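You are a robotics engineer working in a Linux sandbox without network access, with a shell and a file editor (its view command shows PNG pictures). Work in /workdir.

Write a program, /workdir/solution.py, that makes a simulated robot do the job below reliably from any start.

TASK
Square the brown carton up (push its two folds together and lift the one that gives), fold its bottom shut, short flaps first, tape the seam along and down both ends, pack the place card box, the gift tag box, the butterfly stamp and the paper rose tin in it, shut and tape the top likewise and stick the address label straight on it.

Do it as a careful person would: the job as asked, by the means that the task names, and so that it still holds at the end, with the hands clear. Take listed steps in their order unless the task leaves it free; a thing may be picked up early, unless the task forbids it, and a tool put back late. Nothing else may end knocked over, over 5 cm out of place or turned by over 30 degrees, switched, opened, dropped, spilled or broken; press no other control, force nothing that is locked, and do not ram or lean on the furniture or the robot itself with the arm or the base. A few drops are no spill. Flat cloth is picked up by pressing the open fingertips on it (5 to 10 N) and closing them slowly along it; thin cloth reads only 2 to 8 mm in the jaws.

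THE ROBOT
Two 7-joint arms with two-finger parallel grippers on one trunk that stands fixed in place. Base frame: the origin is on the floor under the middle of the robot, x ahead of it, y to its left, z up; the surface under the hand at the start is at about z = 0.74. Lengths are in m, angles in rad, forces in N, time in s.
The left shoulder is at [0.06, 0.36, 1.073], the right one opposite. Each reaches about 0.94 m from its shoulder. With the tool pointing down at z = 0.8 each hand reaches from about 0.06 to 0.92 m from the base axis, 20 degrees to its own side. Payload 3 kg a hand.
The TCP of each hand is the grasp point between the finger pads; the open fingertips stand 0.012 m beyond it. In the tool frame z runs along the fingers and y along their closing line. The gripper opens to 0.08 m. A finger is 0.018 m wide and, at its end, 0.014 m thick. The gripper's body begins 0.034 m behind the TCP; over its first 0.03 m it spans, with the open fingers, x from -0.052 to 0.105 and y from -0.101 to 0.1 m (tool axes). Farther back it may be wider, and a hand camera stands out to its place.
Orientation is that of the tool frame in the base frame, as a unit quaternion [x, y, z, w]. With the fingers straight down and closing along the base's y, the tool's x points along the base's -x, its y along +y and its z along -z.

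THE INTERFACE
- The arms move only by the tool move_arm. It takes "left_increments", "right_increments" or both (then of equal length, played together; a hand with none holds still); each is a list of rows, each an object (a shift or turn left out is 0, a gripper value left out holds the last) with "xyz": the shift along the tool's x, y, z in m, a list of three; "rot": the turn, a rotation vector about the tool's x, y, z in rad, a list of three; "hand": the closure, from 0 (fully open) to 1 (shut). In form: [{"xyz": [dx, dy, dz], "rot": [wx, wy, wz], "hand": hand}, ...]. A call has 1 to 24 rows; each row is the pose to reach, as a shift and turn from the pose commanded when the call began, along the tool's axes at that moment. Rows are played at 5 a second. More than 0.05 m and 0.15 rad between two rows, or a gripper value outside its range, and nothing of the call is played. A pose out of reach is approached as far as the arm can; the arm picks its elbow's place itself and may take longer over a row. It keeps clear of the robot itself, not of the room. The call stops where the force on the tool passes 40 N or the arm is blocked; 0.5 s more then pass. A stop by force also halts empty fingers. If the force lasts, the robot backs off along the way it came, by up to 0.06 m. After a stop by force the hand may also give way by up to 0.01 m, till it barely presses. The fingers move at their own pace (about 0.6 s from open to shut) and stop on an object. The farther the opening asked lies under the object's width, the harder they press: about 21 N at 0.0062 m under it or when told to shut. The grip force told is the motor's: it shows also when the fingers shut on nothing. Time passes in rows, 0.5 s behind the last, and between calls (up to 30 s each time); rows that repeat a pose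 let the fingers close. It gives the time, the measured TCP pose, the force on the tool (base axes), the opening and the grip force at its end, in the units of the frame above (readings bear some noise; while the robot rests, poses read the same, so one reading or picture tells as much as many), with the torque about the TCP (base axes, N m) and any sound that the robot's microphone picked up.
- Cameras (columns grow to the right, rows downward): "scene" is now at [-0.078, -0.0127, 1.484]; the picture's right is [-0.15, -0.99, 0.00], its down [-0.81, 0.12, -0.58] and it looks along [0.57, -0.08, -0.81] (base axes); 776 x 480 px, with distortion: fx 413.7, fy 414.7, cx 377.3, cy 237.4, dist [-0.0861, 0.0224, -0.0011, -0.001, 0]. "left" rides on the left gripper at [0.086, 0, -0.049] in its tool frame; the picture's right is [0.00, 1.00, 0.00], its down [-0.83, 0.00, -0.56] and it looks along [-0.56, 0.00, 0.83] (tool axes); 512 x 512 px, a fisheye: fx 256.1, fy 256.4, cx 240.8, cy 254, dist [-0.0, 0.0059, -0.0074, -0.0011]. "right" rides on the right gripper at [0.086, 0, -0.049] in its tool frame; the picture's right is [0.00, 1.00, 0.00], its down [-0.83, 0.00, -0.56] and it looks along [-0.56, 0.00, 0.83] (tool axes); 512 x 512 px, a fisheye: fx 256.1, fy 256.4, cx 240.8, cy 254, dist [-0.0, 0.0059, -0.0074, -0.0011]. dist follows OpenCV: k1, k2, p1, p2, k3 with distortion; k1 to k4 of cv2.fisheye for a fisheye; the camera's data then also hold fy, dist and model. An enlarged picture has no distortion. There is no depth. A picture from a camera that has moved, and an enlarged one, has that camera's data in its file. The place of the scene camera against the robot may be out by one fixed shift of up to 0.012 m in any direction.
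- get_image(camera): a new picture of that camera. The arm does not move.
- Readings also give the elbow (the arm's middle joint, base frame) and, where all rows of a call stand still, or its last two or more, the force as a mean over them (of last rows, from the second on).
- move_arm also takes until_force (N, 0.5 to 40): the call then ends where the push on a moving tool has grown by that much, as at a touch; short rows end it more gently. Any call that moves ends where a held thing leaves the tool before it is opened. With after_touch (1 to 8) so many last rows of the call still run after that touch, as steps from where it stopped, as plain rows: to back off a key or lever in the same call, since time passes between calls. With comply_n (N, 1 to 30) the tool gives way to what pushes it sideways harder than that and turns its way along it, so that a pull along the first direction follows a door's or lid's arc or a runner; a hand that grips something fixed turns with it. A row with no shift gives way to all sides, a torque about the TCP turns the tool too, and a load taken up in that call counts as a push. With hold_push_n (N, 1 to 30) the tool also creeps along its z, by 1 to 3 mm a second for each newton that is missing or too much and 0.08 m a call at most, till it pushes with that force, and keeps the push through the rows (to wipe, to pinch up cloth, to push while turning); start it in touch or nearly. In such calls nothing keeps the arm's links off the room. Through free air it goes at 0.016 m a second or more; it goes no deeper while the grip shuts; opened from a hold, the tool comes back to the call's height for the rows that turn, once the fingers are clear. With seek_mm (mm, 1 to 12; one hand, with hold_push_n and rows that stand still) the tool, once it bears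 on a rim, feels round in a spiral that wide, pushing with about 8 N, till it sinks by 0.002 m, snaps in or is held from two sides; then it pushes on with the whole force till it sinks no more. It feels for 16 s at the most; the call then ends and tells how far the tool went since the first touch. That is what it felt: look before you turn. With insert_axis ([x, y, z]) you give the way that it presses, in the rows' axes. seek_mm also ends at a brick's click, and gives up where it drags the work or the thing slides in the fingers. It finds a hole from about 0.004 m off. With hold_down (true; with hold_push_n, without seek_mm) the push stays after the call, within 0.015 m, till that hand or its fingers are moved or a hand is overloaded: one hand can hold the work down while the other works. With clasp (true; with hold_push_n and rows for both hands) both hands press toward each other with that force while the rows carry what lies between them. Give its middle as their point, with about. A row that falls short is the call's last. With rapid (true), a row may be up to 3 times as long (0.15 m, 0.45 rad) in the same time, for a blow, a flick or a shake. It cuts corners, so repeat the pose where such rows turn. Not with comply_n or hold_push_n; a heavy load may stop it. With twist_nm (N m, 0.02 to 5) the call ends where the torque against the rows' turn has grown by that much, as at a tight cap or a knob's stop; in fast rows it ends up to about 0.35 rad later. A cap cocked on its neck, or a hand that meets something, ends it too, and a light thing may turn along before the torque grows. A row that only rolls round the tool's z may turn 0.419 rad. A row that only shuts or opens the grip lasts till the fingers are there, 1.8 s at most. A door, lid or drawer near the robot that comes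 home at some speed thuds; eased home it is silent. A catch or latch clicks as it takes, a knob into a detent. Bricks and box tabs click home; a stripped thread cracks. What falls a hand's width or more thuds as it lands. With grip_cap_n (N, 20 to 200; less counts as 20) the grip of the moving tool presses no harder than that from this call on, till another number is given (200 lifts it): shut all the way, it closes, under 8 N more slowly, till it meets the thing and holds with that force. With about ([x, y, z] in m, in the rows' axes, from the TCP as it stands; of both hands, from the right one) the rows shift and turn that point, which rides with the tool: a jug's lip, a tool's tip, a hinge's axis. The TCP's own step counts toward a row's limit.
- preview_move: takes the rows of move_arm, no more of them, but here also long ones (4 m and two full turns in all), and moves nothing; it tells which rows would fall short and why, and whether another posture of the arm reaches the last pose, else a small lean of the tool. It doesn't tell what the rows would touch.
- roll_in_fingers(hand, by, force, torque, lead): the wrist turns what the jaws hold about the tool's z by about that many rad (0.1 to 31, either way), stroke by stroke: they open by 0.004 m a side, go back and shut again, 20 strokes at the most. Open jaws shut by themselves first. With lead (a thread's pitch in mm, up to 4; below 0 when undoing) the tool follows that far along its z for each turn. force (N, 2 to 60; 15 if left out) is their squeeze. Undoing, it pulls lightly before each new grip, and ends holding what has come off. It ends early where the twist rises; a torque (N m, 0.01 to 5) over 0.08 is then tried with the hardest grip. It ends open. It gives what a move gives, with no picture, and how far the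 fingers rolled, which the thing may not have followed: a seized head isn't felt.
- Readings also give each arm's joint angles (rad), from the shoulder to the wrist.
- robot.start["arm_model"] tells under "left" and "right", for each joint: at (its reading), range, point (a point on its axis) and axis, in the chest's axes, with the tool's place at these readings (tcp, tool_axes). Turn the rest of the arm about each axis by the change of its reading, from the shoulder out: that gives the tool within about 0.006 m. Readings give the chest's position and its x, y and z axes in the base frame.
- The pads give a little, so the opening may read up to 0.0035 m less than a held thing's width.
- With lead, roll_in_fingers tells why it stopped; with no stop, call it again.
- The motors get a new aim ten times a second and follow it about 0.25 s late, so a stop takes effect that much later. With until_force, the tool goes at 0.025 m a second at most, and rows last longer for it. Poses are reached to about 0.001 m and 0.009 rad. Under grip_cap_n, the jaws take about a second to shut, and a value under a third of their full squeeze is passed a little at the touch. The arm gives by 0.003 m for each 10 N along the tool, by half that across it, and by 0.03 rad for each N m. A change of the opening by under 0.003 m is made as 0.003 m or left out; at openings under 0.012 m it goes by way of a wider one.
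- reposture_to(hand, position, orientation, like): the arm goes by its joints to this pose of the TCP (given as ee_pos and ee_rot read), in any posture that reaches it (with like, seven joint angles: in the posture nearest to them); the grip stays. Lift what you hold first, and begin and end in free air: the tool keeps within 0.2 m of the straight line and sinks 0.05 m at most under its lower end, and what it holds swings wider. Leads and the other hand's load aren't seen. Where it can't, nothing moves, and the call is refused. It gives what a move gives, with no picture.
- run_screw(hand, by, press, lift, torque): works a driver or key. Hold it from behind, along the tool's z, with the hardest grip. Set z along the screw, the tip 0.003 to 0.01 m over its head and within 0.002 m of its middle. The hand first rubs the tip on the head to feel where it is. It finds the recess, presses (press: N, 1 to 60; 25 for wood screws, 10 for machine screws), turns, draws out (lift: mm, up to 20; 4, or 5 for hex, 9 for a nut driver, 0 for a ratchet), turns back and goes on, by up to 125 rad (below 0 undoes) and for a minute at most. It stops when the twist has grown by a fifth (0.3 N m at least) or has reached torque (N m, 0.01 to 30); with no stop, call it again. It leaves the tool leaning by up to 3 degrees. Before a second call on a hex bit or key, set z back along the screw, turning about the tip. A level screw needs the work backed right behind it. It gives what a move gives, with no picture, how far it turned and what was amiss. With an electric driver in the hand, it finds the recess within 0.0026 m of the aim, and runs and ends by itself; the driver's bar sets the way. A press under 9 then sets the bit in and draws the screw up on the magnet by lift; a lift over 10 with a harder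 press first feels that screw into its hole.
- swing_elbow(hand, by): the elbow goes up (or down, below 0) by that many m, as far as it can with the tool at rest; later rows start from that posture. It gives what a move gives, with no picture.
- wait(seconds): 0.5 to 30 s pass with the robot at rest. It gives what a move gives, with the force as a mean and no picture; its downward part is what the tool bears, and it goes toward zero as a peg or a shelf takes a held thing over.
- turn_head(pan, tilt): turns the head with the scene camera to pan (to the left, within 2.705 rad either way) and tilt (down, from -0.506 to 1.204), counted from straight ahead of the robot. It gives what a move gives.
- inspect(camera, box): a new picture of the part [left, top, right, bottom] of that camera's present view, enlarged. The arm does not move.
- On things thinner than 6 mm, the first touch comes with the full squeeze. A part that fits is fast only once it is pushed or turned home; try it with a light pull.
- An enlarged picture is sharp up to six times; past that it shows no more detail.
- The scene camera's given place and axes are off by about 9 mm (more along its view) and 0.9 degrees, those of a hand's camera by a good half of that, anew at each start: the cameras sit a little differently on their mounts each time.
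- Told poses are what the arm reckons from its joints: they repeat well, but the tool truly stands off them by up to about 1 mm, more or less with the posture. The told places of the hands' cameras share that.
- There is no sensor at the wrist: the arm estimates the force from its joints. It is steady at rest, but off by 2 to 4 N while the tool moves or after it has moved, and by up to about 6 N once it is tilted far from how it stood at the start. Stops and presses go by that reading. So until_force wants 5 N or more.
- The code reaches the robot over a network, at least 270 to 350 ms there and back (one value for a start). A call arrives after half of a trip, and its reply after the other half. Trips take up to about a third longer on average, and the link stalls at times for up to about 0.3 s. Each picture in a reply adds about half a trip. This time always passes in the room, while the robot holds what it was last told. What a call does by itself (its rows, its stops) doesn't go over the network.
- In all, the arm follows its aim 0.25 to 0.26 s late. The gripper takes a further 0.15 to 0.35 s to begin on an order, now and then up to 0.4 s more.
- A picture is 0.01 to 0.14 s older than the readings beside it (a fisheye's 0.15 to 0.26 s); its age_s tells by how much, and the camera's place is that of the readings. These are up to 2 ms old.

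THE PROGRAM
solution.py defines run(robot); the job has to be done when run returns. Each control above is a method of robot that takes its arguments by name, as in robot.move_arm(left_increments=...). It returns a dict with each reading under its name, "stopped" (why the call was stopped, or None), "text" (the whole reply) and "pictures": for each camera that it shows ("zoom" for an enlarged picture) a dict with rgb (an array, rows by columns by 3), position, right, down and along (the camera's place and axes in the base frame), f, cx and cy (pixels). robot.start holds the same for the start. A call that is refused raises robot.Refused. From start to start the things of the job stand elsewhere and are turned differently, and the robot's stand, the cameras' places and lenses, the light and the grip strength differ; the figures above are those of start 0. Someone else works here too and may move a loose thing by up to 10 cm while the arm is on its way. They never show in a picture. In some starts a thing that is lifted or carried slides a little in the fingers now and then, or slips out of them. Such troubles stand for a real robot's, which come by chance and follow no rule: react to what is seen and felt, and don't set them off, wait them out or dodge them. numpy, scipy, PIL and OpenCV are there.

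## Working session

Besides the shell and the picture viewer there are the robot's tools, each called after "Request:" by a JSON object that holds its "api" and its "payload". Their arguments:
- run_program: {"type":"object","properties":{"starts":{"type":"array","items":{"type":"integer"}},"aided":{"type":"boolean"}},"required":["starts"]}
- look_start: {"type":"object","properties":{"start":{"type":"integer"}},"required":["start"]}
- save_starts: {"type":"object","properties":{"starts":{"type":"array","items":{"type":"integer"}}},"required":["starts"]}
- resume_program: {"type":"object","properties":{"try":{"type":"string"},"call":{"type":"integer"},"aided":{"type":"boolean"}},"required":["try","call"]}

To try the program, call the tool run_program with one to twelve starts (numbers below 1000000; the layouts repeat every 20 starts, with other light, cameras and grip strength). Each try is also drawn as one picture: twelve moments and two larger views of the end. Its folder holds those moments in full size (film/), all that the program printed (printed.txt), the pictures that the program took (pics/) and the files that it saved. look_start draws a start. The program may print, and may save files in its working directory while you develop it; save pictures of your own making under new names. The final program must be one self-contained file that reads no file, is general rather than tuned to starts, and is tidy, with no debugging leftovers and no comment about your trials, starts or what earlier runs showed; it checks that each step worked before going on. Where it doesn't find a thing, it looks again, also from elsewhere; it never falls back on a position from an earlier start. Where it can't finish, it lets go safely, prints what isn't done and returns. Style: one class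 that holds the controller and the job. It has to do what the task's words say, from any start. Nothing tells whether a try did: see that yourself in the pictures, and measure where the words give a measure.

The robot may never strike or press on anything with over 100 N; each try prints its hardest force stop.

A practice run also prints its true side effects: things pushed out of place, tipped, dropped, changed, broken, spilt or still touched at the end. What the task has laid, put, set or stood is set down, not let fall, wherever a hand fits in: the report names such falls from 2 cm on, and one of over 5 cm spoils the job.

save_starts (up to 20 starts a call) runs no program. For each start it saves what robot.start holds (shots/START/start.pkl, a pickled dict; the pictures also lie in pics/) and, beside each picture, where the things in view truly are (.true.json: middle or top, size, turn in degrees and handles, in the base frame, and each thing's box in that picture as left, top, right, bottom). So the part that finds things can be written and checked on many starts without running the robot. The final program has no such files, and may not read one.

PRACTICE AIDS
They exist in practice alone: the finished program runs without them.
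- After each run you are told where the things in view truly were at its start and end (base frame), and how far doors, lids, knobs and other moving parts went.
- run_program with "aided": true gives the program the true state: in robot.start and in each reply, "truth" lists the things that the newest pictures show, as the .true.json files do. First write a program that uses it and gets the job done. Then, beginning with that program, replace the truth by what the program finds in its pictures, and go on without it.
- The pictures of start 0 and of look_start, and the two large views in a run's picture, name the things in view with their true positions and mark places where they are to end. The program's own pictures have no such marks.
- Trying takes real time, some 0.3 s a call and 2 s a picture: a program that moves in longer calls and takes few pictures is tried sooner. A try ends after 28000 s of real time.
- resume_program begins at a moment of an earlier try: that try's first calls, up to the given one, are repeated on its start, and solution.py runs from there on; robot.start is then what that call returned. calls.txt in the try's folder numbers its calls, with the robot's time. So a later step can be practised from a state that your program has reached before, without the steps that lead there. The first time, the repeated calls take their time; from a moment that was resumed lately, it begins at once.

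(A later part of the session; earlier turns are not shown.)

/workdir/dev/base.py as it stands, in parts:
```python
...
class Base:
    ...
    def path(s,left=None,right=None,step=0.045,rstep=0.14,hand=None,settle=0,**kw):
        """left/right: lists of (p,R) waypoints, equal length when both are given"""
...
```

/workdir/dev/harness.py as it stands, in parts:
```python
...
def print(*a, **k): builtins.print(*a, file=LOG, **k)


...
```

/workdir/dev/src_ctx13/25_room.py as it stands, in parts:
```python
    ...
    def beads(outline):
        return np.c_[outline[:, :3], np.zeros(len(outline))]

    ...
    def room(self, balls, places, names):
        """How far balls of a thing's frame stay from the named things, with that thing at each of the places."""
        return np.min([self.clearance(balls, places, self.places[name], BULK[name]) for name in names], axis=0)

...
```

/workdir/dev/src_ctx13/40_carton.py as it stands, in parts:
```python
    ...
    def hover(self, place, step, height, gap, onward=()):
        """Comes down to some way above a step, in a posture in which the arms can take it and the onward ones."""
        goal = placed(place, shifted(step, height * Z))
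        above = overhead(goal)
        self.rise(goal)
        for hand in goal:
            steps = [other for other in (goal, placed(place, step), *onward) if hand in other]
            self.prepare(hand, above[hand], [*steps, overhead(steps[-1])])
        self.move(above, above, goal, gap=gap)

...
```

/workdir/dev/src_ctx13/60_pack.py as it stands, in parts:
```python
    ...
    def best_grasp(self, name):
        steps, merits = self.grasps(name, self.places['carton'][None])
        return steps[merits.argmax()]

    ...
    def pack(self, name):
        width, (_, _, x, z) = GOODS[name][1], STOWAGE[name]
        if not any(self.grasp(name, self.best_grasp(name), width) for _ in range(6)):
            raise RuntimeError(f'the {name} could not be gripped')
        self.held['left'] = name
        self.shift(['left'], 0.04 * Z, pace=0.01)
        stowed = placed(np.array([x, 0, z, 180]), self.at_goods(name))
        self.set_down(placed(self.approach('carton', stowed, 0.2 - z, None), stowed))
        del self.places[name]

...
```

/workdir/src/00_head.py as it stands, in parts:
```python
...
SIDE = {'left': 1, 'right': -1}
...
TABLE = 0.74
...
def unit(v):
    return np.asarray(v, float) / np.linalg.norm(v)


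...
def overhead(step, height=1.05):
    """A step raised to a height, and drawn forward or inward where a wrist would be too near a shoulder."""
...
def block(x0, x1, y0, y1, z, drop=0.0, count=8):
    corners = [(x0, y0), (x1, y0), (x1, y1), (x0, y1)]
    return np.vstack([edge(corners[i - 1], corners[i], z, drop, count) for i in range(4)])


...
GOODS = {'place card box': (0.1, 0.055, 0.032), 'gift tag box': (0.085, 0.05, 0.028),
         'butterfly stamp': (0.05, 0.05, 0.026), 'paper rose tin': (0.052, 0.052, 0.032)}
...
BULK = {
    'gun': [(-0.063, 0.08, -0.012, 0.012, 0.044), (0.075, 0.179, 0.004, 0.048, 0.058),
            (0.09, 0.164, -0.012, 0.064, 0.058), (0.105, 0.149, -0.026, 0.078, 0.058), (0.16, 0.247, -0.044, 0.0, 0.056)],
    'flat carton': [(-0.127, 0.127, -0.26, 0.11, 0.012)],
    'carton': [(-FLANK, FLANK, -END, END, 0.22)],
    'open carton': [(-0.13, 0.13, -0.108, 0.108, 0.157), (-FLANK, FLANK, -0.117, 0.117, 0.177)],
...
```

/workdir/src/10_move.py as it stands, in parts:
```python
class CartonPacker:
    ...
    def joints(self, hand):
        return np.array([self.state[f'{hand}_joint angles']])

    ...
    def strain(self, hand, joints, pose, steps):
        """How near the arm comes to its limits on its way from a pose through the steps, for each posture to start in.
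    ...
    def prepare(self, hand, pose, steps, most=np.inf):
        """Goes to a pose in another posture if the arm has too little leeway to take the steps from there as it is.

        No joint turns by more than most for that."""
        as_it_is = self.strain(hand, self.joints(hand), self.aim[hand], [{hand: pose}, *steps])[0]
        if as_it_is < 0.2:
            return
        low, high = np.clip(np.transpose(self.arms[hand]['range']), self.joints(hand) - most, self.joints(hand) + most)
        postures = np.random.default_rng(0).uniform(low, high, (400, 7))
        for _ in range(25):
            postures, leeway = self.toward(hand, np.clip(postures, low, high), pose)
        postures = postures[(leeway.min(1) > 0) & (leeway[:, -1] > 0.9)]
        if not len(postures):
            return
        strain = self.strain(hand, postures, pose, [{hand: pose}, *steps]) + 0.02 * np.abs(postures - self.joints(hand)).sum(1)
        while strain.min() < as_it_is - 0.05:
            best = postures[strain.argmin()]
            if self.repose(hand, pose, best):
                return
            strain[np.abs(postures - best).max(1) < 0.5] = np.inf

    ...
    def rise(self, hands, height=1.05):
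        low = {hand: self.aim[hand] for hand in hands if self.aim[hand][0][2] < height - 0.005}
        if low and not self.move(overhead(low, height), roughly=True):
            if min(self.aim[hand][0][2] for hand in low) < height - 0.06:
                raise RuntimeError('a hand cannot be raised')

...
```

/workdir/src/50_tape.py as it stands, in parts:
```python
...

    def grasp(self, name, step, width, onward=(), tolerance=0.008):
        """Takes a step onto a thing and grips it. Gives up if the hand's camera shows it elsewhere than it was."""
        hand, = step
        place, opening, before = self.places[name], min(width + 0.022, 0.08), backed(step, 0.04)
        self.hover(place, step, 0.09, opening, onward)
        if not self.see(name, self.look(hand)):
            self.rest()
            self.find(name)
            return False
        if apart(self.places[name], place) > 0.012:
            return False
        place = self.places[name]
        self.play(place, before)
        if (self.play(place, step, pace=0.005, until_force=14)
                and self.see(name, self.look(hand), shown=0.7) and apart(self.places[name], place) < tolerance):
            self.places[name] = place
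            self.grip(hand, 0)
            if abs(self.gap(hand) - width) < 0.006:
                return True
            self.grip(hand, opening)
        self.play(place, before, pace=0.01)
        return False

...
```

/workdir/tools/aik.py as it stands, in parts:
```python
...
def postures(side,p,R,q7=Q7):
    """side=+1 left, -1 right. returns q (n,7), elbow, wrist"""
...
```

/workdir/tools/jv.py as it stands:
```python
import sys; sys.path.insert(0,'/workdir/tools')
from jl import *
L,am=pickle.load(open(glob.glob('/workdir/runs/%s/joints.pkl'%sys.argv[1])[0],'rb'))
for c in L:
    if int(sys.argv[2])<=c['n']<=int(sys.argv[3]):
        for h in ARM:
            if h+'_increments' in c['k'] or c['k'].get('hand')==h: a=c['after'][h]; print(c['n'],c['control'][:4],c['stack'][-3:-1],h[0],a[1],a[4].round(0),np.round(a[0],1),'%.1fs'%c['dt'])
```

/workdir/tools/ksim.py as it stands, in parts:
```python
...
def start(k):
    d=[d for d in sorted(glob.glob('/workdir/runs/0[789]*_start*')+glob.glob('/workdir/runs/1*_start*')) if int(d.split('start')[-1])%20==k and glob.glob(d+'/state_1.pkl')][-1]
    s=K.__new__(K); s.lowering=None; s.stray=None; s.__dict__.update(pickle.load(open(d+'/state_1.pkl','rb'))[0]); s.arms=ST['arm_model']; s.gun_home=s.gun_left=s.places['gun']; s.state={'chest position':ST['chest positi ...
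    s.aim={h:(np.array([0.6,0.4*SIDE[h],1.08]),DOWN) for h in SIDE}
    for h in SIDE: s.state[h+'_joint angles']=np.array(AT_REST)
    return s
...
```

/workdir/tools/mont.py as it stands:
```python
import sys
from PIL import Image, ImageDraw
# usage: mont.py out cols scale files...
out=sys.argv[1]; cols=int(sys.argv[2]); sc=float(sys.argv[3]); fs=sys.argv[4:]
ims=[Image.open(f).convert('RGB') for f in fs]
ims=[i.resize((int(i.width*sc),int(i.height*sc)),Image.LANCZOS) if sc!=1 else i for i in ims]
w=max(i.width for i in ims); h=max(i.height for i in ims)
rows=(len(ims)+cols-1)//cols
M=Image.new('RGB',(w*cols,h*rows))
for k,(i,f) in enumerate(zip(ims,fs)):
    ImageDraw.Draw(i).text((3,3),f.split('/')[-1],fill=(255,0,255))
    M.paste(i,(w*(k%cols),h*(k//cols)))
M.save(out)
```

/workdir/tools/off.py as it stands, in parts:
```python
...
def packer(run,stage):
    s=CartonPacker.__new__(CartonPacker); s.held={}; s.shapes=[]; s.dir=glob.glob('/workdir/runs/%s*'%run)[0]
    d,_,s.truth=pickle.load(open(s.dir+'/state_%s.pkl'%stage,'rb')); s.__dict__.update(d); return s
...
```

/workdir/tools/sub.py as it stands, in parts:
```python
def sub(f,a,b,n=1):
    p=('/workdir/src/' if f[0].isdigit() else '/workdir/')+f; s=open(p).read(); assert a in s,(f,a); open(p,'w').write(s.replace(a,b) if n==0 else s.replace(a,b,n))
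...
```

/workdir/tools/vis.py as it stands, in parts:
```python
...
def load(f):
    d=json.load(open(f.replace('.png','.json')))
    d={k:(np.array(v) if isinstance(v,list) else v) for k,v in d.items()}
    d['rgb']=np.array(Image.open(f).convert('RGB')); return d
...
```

```bash
cd /workdir; cat >> tools/off.py <<'EOF'
def fk(arms,h,q):
    arm=arms[h]; spin,shift,pts=np.eye(3),np.array([0,0,1.073]),[]
    for point,axis,a in zip(arm['point'],arm['axis'],np.array(q)-arm['at']):
        pts.append(shift+spin@point); spin=spin@Rotation.from_rotvec(a*unit(axis)).as_matrix(); shift=pts[-1]-spin@point
    return shift+spin@arm['tcp'],Rotation.from_matrix(spin@np.transpose(arm['tool_axes'])),np.array(pts)
EOF
cat > /tmp/a.py <<'EOF'
exec(open('/workdir/tools/off.py').read())
for d in sorted(glob.glob('/workdir/runs/091*')):
    J,arms=pickle.load(open(d+'/joints.pkl','rb'))
    for j in J:
        if j['control']=='reposture_to' and 50<j['n']<75 and 'prepare' in j['stack']:
            h=j['k']['hand']; a,b=np.array(j['before'][h][0]),np.array(j['after'][h][0])
            P=np.array([fk(arms,h,a+t*(b-a))[0] for t in np.linspace(0,1,11)]); print(d[-3:],j['n'],j['stack'][-4],h[0],P[0],P[P[:,2].argmin()],P[-1])
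J,arms=pickle.load(open('/workdir/runs/091_start104/joints.pkl','rb'))
for j in J:
    if j['n']==262:
        for h in SIDE: print(h,fk(arms,h,j['after'][h][0])[2][[3,5,6]].round(2).tolist())
EOF
python3 /tmp/a.py; python3 tools/jv.py 091_start104 275 280 | cut -c1-150; ls runs/091_start104/film;  awk '$1>=260 && $1<=264' runs/091_start104/calls.txt | tr '\n' ';'
```

```text
100 63 approach l [0.6  0.4  1.08] [0.434 0.084 1.05 ] [0.434 0.084 1.05 ]
100 64 approach r [ 0.6  -0.4   1.08] [ 0.5   -0.301  1.041] [ 0.428 -0.228  1.05 ]
101 53 approach l [0.6  0.4  1.08] [0.503 0.301 1.043] [0.435 0.233 1.05 ]
101 54 approach r [ 0.6   -0.4    1.079] [ 0.434 -0.08   1.05 ] [ 0.434 -0.08   1.05 ]
102 54 approach l [0.6  0.4  1.08] [0.53  0.171 1.05 ] [0.53  0.171 1.05 ]
102 55 approach r [ 0.6  -0.4   1.08] [ 0.539 -0.142  1.049] [ 0.539 -0.142  1.049]
103 66 approach r [ 0.526 -0.11   1.056] [ 0.497 -0.016  0.97 ] [0.468 0.078 1.05 ]
103 74 approach r [ 0.6   -0.399  1.079] [ 0.586 -0.067  1.015] [0.468 0.139 1.05 ]
104 53 approach l [0.6  0.4  1.08] [0.486 0.182 1.05 ] [0.486 0.182 1.05 ]
104 54 approach r [ 0.6  -0.4   1.08] [ 0.548 -0.251  1.048] [ 0.532 -0.128  1.05 ]
105 54 approach l [0.6   0.4   1.079] [0.5   0.321 1.031] [0.481 0.287 1.05 ]
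105 55 approach r [ 0.6   -0.401  1.081] [ 0.47  -0.025  1.05 ] [ 0.47  -0.025  1.05 ]
106 66 approach r [ 0.528 -0.11   1.056] [ 0.499 -0.016  0.97 ] [0.469 0.077 1.05 ]
106 74 approach r [ 0.6  -0.4   1.08] [ 0.584 -0.069  1.013] [0.468 0.136 1.049]
107 54 approach l [0.6   0.399 1.08 ] [0.524 0.263 1.049] [0.492 0.171 1.05 ]
107 55 approach r [ 0.6   -0.401  1.08 ] [ 0.483 -0.142  1.05 ] [ 0.483 -0.142  1.05 ]
108 54 approach l [0.6   0.4   1.079] [0.533 0.263 1.04 ] [0.533 0.199 1.05 ]
108 55 approach r [ 0.599 -0.4    1.08 ] [ 0.5   -0.112  1.05 ] [ 0.5   -0.112  1.05 ]
109 54 approach l [0.6   0.399 1.08 ] [0.453 0.167 1.05 ] [0.453 0.167 1.05 ]
109 55 approach r [ 0.6   -0.401  1.08 ] [ 0.525 -0.252  1.05 ] [ 0.474 -0.145  1.05 ]
left [[0.35, 0.37, 1.22], [0.64, 0.12, 1.13], [0.64, 0.07, 1.01]]
right [[0.19, -0.22, 1.34], [0.35, 0.06, 1.11], [0.4, 0.13, 1.01]]
275 repo ['spread_flaps', 'approach'] r [ 0.6  -0.4   1.08] [0. 4. 2.] [-1.6  0.6  1.7  2.  -0.6  1.2  0.4] 4.7s
276 move ['approach', 'rest'] l [0.6   0.399 1.08 ] [-0. -2.  2.] [-1.6  0.6  1.7  2.  -0.6  1.2  0.4] 1.0s
276 move ['approach', 'rest'] r [ 0.6   -0.401  1.08 ] [-0.  2.  0.] [-1.6  0.6  1.7  2.  -0.6  1.2  0.4] 1.0s
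278 repo ['hover', 'prepare'] r [0.447 0.115 1.05 ] [ 1.  1. -1.] [ 0.8  0.2  0.2  2.  -0.7  0.9  1.7] 6.0s
279 move ['approach', 'hover'] l [0.558 0.092 0.989] [-2. -2.  1.] [-0.4  0.8  1.2  1.6 -0.5  1.7  0.6] 3.0s
279 move ['approach', 'hover'] r [0.446 0.124 0.991] [0. 3. 1.] [ 0.8  0.3  0.2  2.  -0.8  0.9  1.8] 3.0s
00_0s.png
01_35s.png
02_78s.png
03_136s.png
04_224s.png
05_322s.png
06_501s.png
07_634s.png
08_772s.png
09_912s.png
10_1054s.png
11_1285s.png
260 595.9 s inspect;261 598.1 s move_arm;262 600.2 s move_arm;263 600.6 s get_image;264 602.6 s move_arm;
```

```bash
cd /workdir; python3 - <<'EOF'
import glob,json,os
fs=sorted(glob.glob('/workdir/runs/091_start104/pics/*.json'))
for f in fs:
    if 'true' in f: continue
    n=int(os.path.basename(f)[:3])
    if 280<n<320: print(os.path.basename(f),end=' ')
EOF
echo; awk '$1>=255 && $1<=264' runs/091_start104/calls.txt | tr '\n' ';'; grep -n "#2[4-8][0-9] " runs/091_start104/log.txt | cut -c1-150
```

```text
282_zoom.json 287_zoom.json 300_zoom.json 304_zoom.json 307_scene.json 316_zoom.json 
255 585.6 s reposture_to;256 586.6 s move_arm;257 587.0 s inspect;258 592.4 s reposture_to;259 595.6 s move_arm;260 595.9 s inspect;261 598.1 s move_arm;262 600.2 s move_arm;263 600.6 s get_image;264 602.6 s move_arm;13:  #262 STOP stopped in row 7 (left hand): the force on the tool passed its limit at 40 N (the readings are from after the stop); the ['attempt', 's
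```

```bash
cd /workdir; P=runs/091_start104/pics; python3 tools/mont.py /tmp/m.png 3 0.6 $P/304_zoom.png $P/307_scene.png $P/316_zoom.png
```

```text
(no output)
```

View /tmp/m.png

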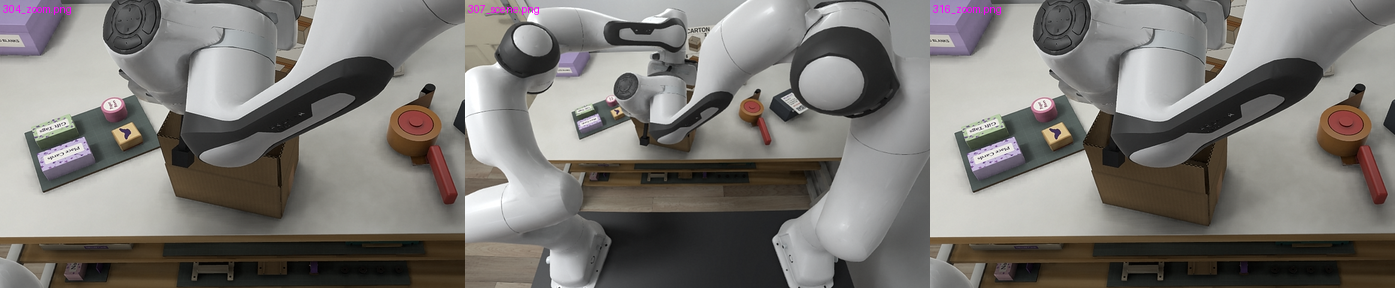

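```bash
cd /workdir; python3 tools/jv.py 091_start103 276 312 | grep "play\|grip" | cut -c1-110; python3 - <<'EOF'
import glob,os
print([os.path.basename(f) for f in sorted(glob.glob('/workdir/runs/091_start103/pics/*left.png'))][:12])
EOF
```

```text
278 move ['grasp', 'play'] l [0.654 0.361 0.809] [-2. -1. -1.] [-0.6  1.1  0.9  1.5 -0.9  1.6  0.1] 1.9s
279 move ['grasp', 'play'] l [0.645 0.365 0.793] [-2. -1. -0.] [-0.7  1.1  0.9  1.5 -0.9  1.5  0.2] 2.3s
280 move ['grasp', 'play'] l [0.654 0.36  0.809] [-3.  0. -1.] [-0.6  1.1  0.9  1.5 -0.9  1.6  0.1] 1.5s
287 move ['grasp', 'play'] l [0.684 0.369 0.808] [-2.  0. -1.] [-0.6  1.1  0.9  1.3 -0.8  1.6  0.1] 1.7s
288 move ['grasp', 'play'] l [0.673 0.372 0.789] [-1.  1.  1.] [-0.6  1.2  0.9  1.4 -0.9  1.6  0.1] 2.4s
289 move ['grasp', 'play'] l [0.684 0.369 0.809] [-3. -0. -3.] [-0.6  1.1  0.9  1.3 -0.8  1.6  0.1] 1.4s
293 move ['grasp', 'play'] l [0.684 0.369 0.81 ] [-1.  0. -2.] [-0.6  1.1  0.9  1.3 -0.8  1.6  0.1] 2.6s
294 move ['grasp', 'play'] l [0.672 0.373 0.789] [-2. -1.  0.] [-0.6  1.1  0.9  1.4 -0.9  1.6  0.1] 2.5s
295 move ['grasp', 'play'] l [0.683 0.368 0.81 ] [-2.  2. -2.] [-0.6  1.1  0.9  1.3 -0.8  1.6  0.1] 1.4s
299 move ['grasp', 'play'] l [0.683 0.369 0.81 ] [-2. -1. -1.] [-0.6  1.1  0.9  1.3 -0.8  1.6  0.1] 1.8s
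300 move ['grasp', 'play'] l [0.672 0.372 0.789] [-2. -0.  2.] [-0.6  1.1  0.9  1.4 -0.9  1.6  0.1] 2.5s
301 move ['grasp', 'play'] l [0.684 0.369 0.809] [-2. -0. -1.] [-0.6  1.1  0.9  1.3 -0.8  1.6  0.1] 1.5s
305 move ['grasp', 'play'] l [0.684 0.368 0.809] [-1.  0. -2.] [-0.5  1.1  0.9  1.3 -0.8  1.6  0.1] 2.7s
306 move ['grasp', 'play'] l [0.665 0.375 0.774] [-3.  0. -1.] [-0.6  1.1  0.9  1.4 -0.9  1.5  0.1] 3.2s
308 move ['grasp', 'grip'] l [0.665 0.374 0.774] [-3.  0.  2.] [-0.6  1.1  0.9  1.4 -0.9  1.6  0.1] 2.6s
['000_left.png', '009_left.png', '013_left.png', '014_left.png', '323_left.png', '329_left.png', '332_left.png', '339_left.png', '345_left.png', '351_left.png', '354_left.png', '367_left.png']
```

```bash
cd /workdir; P=runs/091_start103/pics; python3 tools/mont.py /tmp/m.png 3 0.8 $P/323_left.png $P/332_left.png $P/354_left.png; python3 - <<'EOF'
import json
for n in ('332',):
    for t in json.load(open('/workdir/runs/091_start103/pics/%s_left.true.json'%n)) if __import__('os').path.exists('/workdir/runs/091_start103/pics/%s_left.true.json'%n) else []: print(t['name'],t.get('centre'),t.get('yaw'))
EOF
```

```text
(no output)
```

View /tmp/m.png

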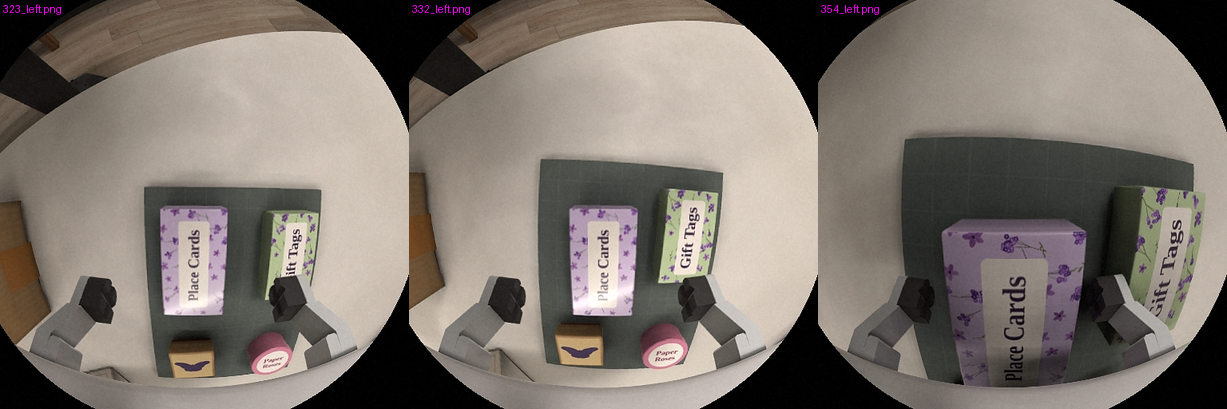

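```bash
cd /workdir; cat > /tmp/a.py <<'EOF'
exec(open('/workdir/tools/off.py').read())
out=[]
for d in sorted(glob.glob('/workdir/runs/0[789]*')):
    if not glob.glob(d+'/state_1.pkl') or not glob.glob(d+'/log.txt'): continue
    seen=set()
    for l in open(d+'/log.txt'):
        m=re.search(r'MOVED (place card box|gift tag box|butterfly stamp|paper rose tin) \[([^\]]*)\]',l)
        if m and m[1] not in seen and 'stray' not in l:
            seen.add(m[1]); s=packer(d.split('/')[-1],1); v=np.array(m[2].split(),float); p=s.places[m[1]]+(v[0]/1e3,v[1]/1e3,0,v[2]); names=list(GOODS); oth=names[names.index(m[1])+1:]
            o=s.beads(block(*BULK[m[1]][0][:4],0,count=20))
            out.append('%s %s %.0f gap %s brd %.0f'%(d[-3:],m[1][:5],np.hypot(*v[:2]),'%.0f'%(1e3*s.room(o,p[None],oth)[0]) if oth else '-',1e3*s.room(np.zeros((1,4)),p[None],['board'])[0]))
print(' | '.join(out))
EOF
python3 /tmp/a.py; cat src/20_see.py
```

```text
t10 gift  54 gap 30 brd 0 | t20 gift  57 gap 16 brd 0 | t37 gift  74 gap 30 brd 0 | t45 place 31 gap 27 brd 0 | t48 paper 95 gap - brd 0 | 101 butte 75 gap 30 brd 0 | 102 paper 67 gap - brd 0 | 103 place 30 gap 24 brd 0 | 108 gift  86 gap 30 brd 0
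    # ------------------------------------------------------------------ seeing

    @staticmethod
    def project(picture, points):
        """Columns and rows at which points of the base frame show."""
        rays = points - picture['position']
        x, y, z = (rays @ picture[axis] for axis in AXES)
        k = picture.get('dist')
        if picture.get('model') == 'fisheye':
            r = np.hypot(x, y) + 1e-9
            t = np.arctan2(r, z)
            t2 = t * t
            gain = t * (1 + t2 * (k[0] + t2 * (k[1] + t2 * (k[2] + t2 * k[3])))) / r
            x, y = x * gain, y * gain
        else:
            x, y = x / np.maximum(z, 1e-3), y / np.maximum(z, 1e-3)
            if k is not None:
                r2 = np.minimum(x * x + y * y, 2.0)
                gain = 1 + r2 * (k[0] + r2 * (k[1] + r2 * k[4]))
                x, y = (x * gain + 2 * k[2] * x * y + k[3] * (r2 + 2 * x * x),
                        y * gain + k[2] * (r2 + 2 * y * y) + 2 * k[3] * x * y)
        return np.array([picture['cx'] + picture['f'] * x, picture['cy'] + picture.get('fy', picture['f']) * y])

    def sample(self, picture, image, points):
        columns, rows = self.project(picture, points)
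        return map_coordinates(image, [rows, columns], order=1, mode='nearest')

    def white_of(self, picture):
        """The colour that the table has in this picture."""
        grid = np.array([[x, y, TABLE] for x in np.arange(0.35, 0.85, 0.01) for y in np.arange(-0.7, 0.7, 0.01)])
        columns, rows = np.round(self.project(picture, grid)).astype(int)
        height, width = picture['rgb'].shape[:2]
        seen = (columns >= 0) & (columns < width) & (rows >= 0) & (rows < height)
        pixels = picture['rgb'][rows[seen], columns[seen]].astype(np.float32)
        pixels = pixels[(pixels.max(1) < 252) & (pixels.min(1) > 0.72 * pixels.max(1))]
        return np.median(pixels[pixels.sum(1) >= np.median(pixels.sum(1))], axis=0)

    @staticmethod
    def layer(picture, colour):
        """An image that rises by about 1 across the border of a patch of that colour."""
        rgb = cv2.GaussianBlur(picture['rgb'].astype(np.float32), (0, 0), 0.7) / picture['white']
        value = rgb.mean(2)
        if colour in ('light', 'dark'):
            light = np.log(value + 0.25) / 0.6
            return cv2.morphologyEx(light, cv2.MORPH_CLOSE, np.ones((5, 5))) if colour == 'light' else -light
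        hue, saturation = HUES[colour]
        red, green, blue = np.moveaxis(rgb, 2, 0)
        chroma = (red - (green + blue) / 2 + 0.866j * (green - blue)) * np.exp(-1j * np.radians(hue)) / (value + 0.1)
        return np.clip((chroma.real - 1.6 * np.abs(chroma.imag)) / saturation, 0, 1)

    def fit(self, picture, look, place, span, step=0.008):
        """Moves an outline within span of a place, in ever finer steps, to where it borders its colour best.

        Returns that place and the share of the outline that the picture bears out."""
        colour, outline = look
        image, rim = self.layer(picture, colour), self.places.get('table edge')
        place, span = np.array(place, float), np.array(span, float)
        radius = np.hypot(outline[:, 0], outline[:, 1]).max()
        pixel = np.linalg.norm(place[:3] + outline[:, :3].mean(0) - picture['position']) / picture['f']
        slack = max(min(step, 0.005), pixel)

        def scores(places, depth):
            spin = np.exp(1j * np.radians(places[:, 3:]))
            points = (outline[:, 0] + 1j * outline[:, 1]) * spin + places[:, :1] + 1j * places[:, 1:2]
            normals = (outline[:, 3] + 1j * outline[:, 4]) * spin
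            facing = ((complex(*picture['position'][:2]) - points) / normals).real > 0
            points = np.dstack([points.real, points.imag, outline[:, 2] - facing * outline[:, 6] + places[:, 2:3]])
            normals = depth * np.dstack([normals.real, normals.imag, outline[:, 5] + 0 * normals.real])
            rise = self.sample(picture, image, points - normals) - self.sample(picture, image, points + normals)
            if colour == 'brown' and rim is not None:  # the table's front is brown as well
                rise *= (points + normals - rim[:3]) @ heading(rim[3]) > 0.002
            return np.clip(rise, -1, 1).mean(1)

        while step > 0.0002:
            steps = np.array([step, step, step, np.degrees(step / radius)])
            axes = [np.arange(-n, n + 1) * s for n, s in zip(np.ceil(span / steps - 1e-6), steps)]
            places = place + np.stack(np.meshgrid(*axes), -1).reshape(-1, 4)
            batches = np.array_split(places, len(places) // 4000 + 1)
            depths = {max(0.8 * step, pixel), max(0.8 * step, slack)}
            place = places[np.argmax(np.concatenate([sum(scores(batch, depth) for depth in depths) for batch in batches]))]
            span, step = np.where(span > 0, 1.5 * steps, 0), step / 2
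        return place, scores(place[None], max(0.003, 2 * pixel))[0]
```

```bash
cd /workdir; cat > /tmp/e.py <<'EOF'
exec(open('/workdir/tools/sub.py').read())
sub('10_move.py','''        strain = self.strain(hand, postures, pose, [{hand: pose}, *steps]) + 0.02 * np.abs(postures - self.joints(hand)).sum(1)
''','''        strain = self.strain(hand, postures, pose, [{hand: pose}, *steps])
        strain += 0.02 * np.abs(postures - self.joints(hand)).sum(1) + (postures[:, 1] < -0.6)  # shoulder turned over
''')
sub('40_carton.py','''        above = overhead(goal)
        self.rise(goal)
''','''        aloft = max([1.05] + [TABLE + corners[:, 2].max() + 0.11 for corners in self.shapes])
        above = overhead(goal, aloft)
        self.rise(goal, aloft)
''')
sub('50_tape.py','''    def grasp(self, name, step, width, onward=(), tolerance=0.008):''','''    def grasp(self, name, step, width, onward=(), spare=0.022, tolerance=0.008):''')
sub('50_tape.py','''min(width + 0.022, 0.08), backed''','''width + spare, backed''')
sub('60_pack.py','''        if not any(self.grasp(name, self.best_grasp(name), width) for _ in range(6)):
''','''        spares = (0.016, 0.014, 0.01, 0.005, 0.01, 0.005)  # ever less, in case a finger lands on a neighbour
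        if not any(self.grasp(name, self.best_grasp(name), width, spare=spare) for spare in spares):
''')
EOF
python3 /tmp/e.py; grep -n "self.shapes" src/*.py | cut -c1-140; sed -n 140,175p dev/harness.py | cut -c1-220
```

```text
src/10_move.py:11:        self.shapes = []
src/22_find.py:37:        looks = [self.silhouette(picture, shape) for shape in self.shapes] if name == 'carton' else [LOOKS[name]]
src/40_carton.py:9:        aloft = max([1.05] + [TABLE + corners[:, 2].max() + 0.11 for corners in self.shapes])
src/40_carton.py:116:        self.places['carton'], self.shapes = place, shapes
src/40_carton.py:197:        self.leave(site + (0, 0, 0, onward), self.shapes, 0)
src/40_carton.py:229:            self.shapes = standing(mid, -spread)
src/50_tape.py:145:        self.held['left'], self.shapes = 'flaps', standing(mid, 90)
src/50_tape.py:147:        self.shapes = standing(mid, 42) + standing(mid, 90)
            if s.scene is not None: s.scene = {**s.scene, 'rgb': np.broadcast_to(np.uint8(0), s.scene['rgb'].shape)}
            s.dump(k + 1); Dev.elbow = 0
            print('== %d %s: call %d t %.0f' % (k + 1, what, Dev.calls, s.state['time_s']), s.places.get('carton', ''), s.folds() if 'carton' in s.places else '', s.err('carton') if 'carton' in s.places else 'wall %.2f' 
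            if 'pack' in what: print('   ', *['%s %s' % (n[:5], np.round(np.r_[turn(Z, -s.places['carton'][3]).apply(s.truth[n]['centre'] - s.places['carton'][:3]) * 1e3, s.truth[n]['yaw'] or 0, s.truth[n].get('tilt', 0)
        if LAST > 13:
            s.look('scene', s.places['carton']); t = s.truth['address label']; f = s.truth['brown carton front top flap']; w = s.truth['brown carton']['yaw']
            print('LABEL off', np.round(turn(Z, -w).apply(np.array(t['centre']) - f['centre']) * 1e3), 'yaw', wrap(t['yaw'] - w - 90, 180), t['foot_top_z'])
        EXTRA(s)
    except Exception:
        print('FAILED at call', Dev.calls, repr(sys.exc_info()[1]), [f.name + ':%d' % f.lineno for f in traceback.extract_tb(sys.exc_info()[2])[1:]])
        for h in SIDE: print(h, s.pose(h)[0], s.force(h), np.round(s.state[h + '_joint angles'], 2))
        s.look('scene')
    pickle.dump((Dev.jlog, robot.start.get('arm_model')), open('joints.pkl', 'wb'))
```

```bash
cd /workdir; ls; wc -l src/*; ls runs | tail -5; cat tools/brief.sh; cp -r src dev/src_ctx14
```

```text
dev
m.png
pics
runs
shots
solution.py
src
start0
tools
  260 src/00_head.py
  213 src/10_move.py
   83 src/20_see.py
  162 src/22_find.py
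   65 src/25_room.py
  132 src/30_poses.py
  245 src/40_carton.py
  204 src/50_tape.py
   45 src/60_pack.py
   80 src/70_label.py
   72 src/90_run.py
 1561 total
091_start105
091_start106
091_start107
091_start108
091_start109
#!/bin/bash
# brief.sh n [pattern]: short view of the troubles in the last n runs
for d in $(ls -d /workdir/runs/* | tail -${1:-1}); do echo "## $(basename $d)"; cat $d/log.txt | grep -E "${2:-FAIL|TROUBLE|Trouble in|STOP|LABEL|ELBOW|MOVED|see .* False}" | grep -v "TROUBLE left .0.6.*1.08\|TROUBLE left .0.599.*1.08\|TROUBLE right . *0.6 *-0.4" | sed "s/  */ /g; s/'//g; s/<lambda>:*[0-9]*, //g; s/<genexpr>:*[0-9]*, //g; s/; the commanded pose[^[]*/ /" | cut -c1-170 | head -${3:-24}; done
```

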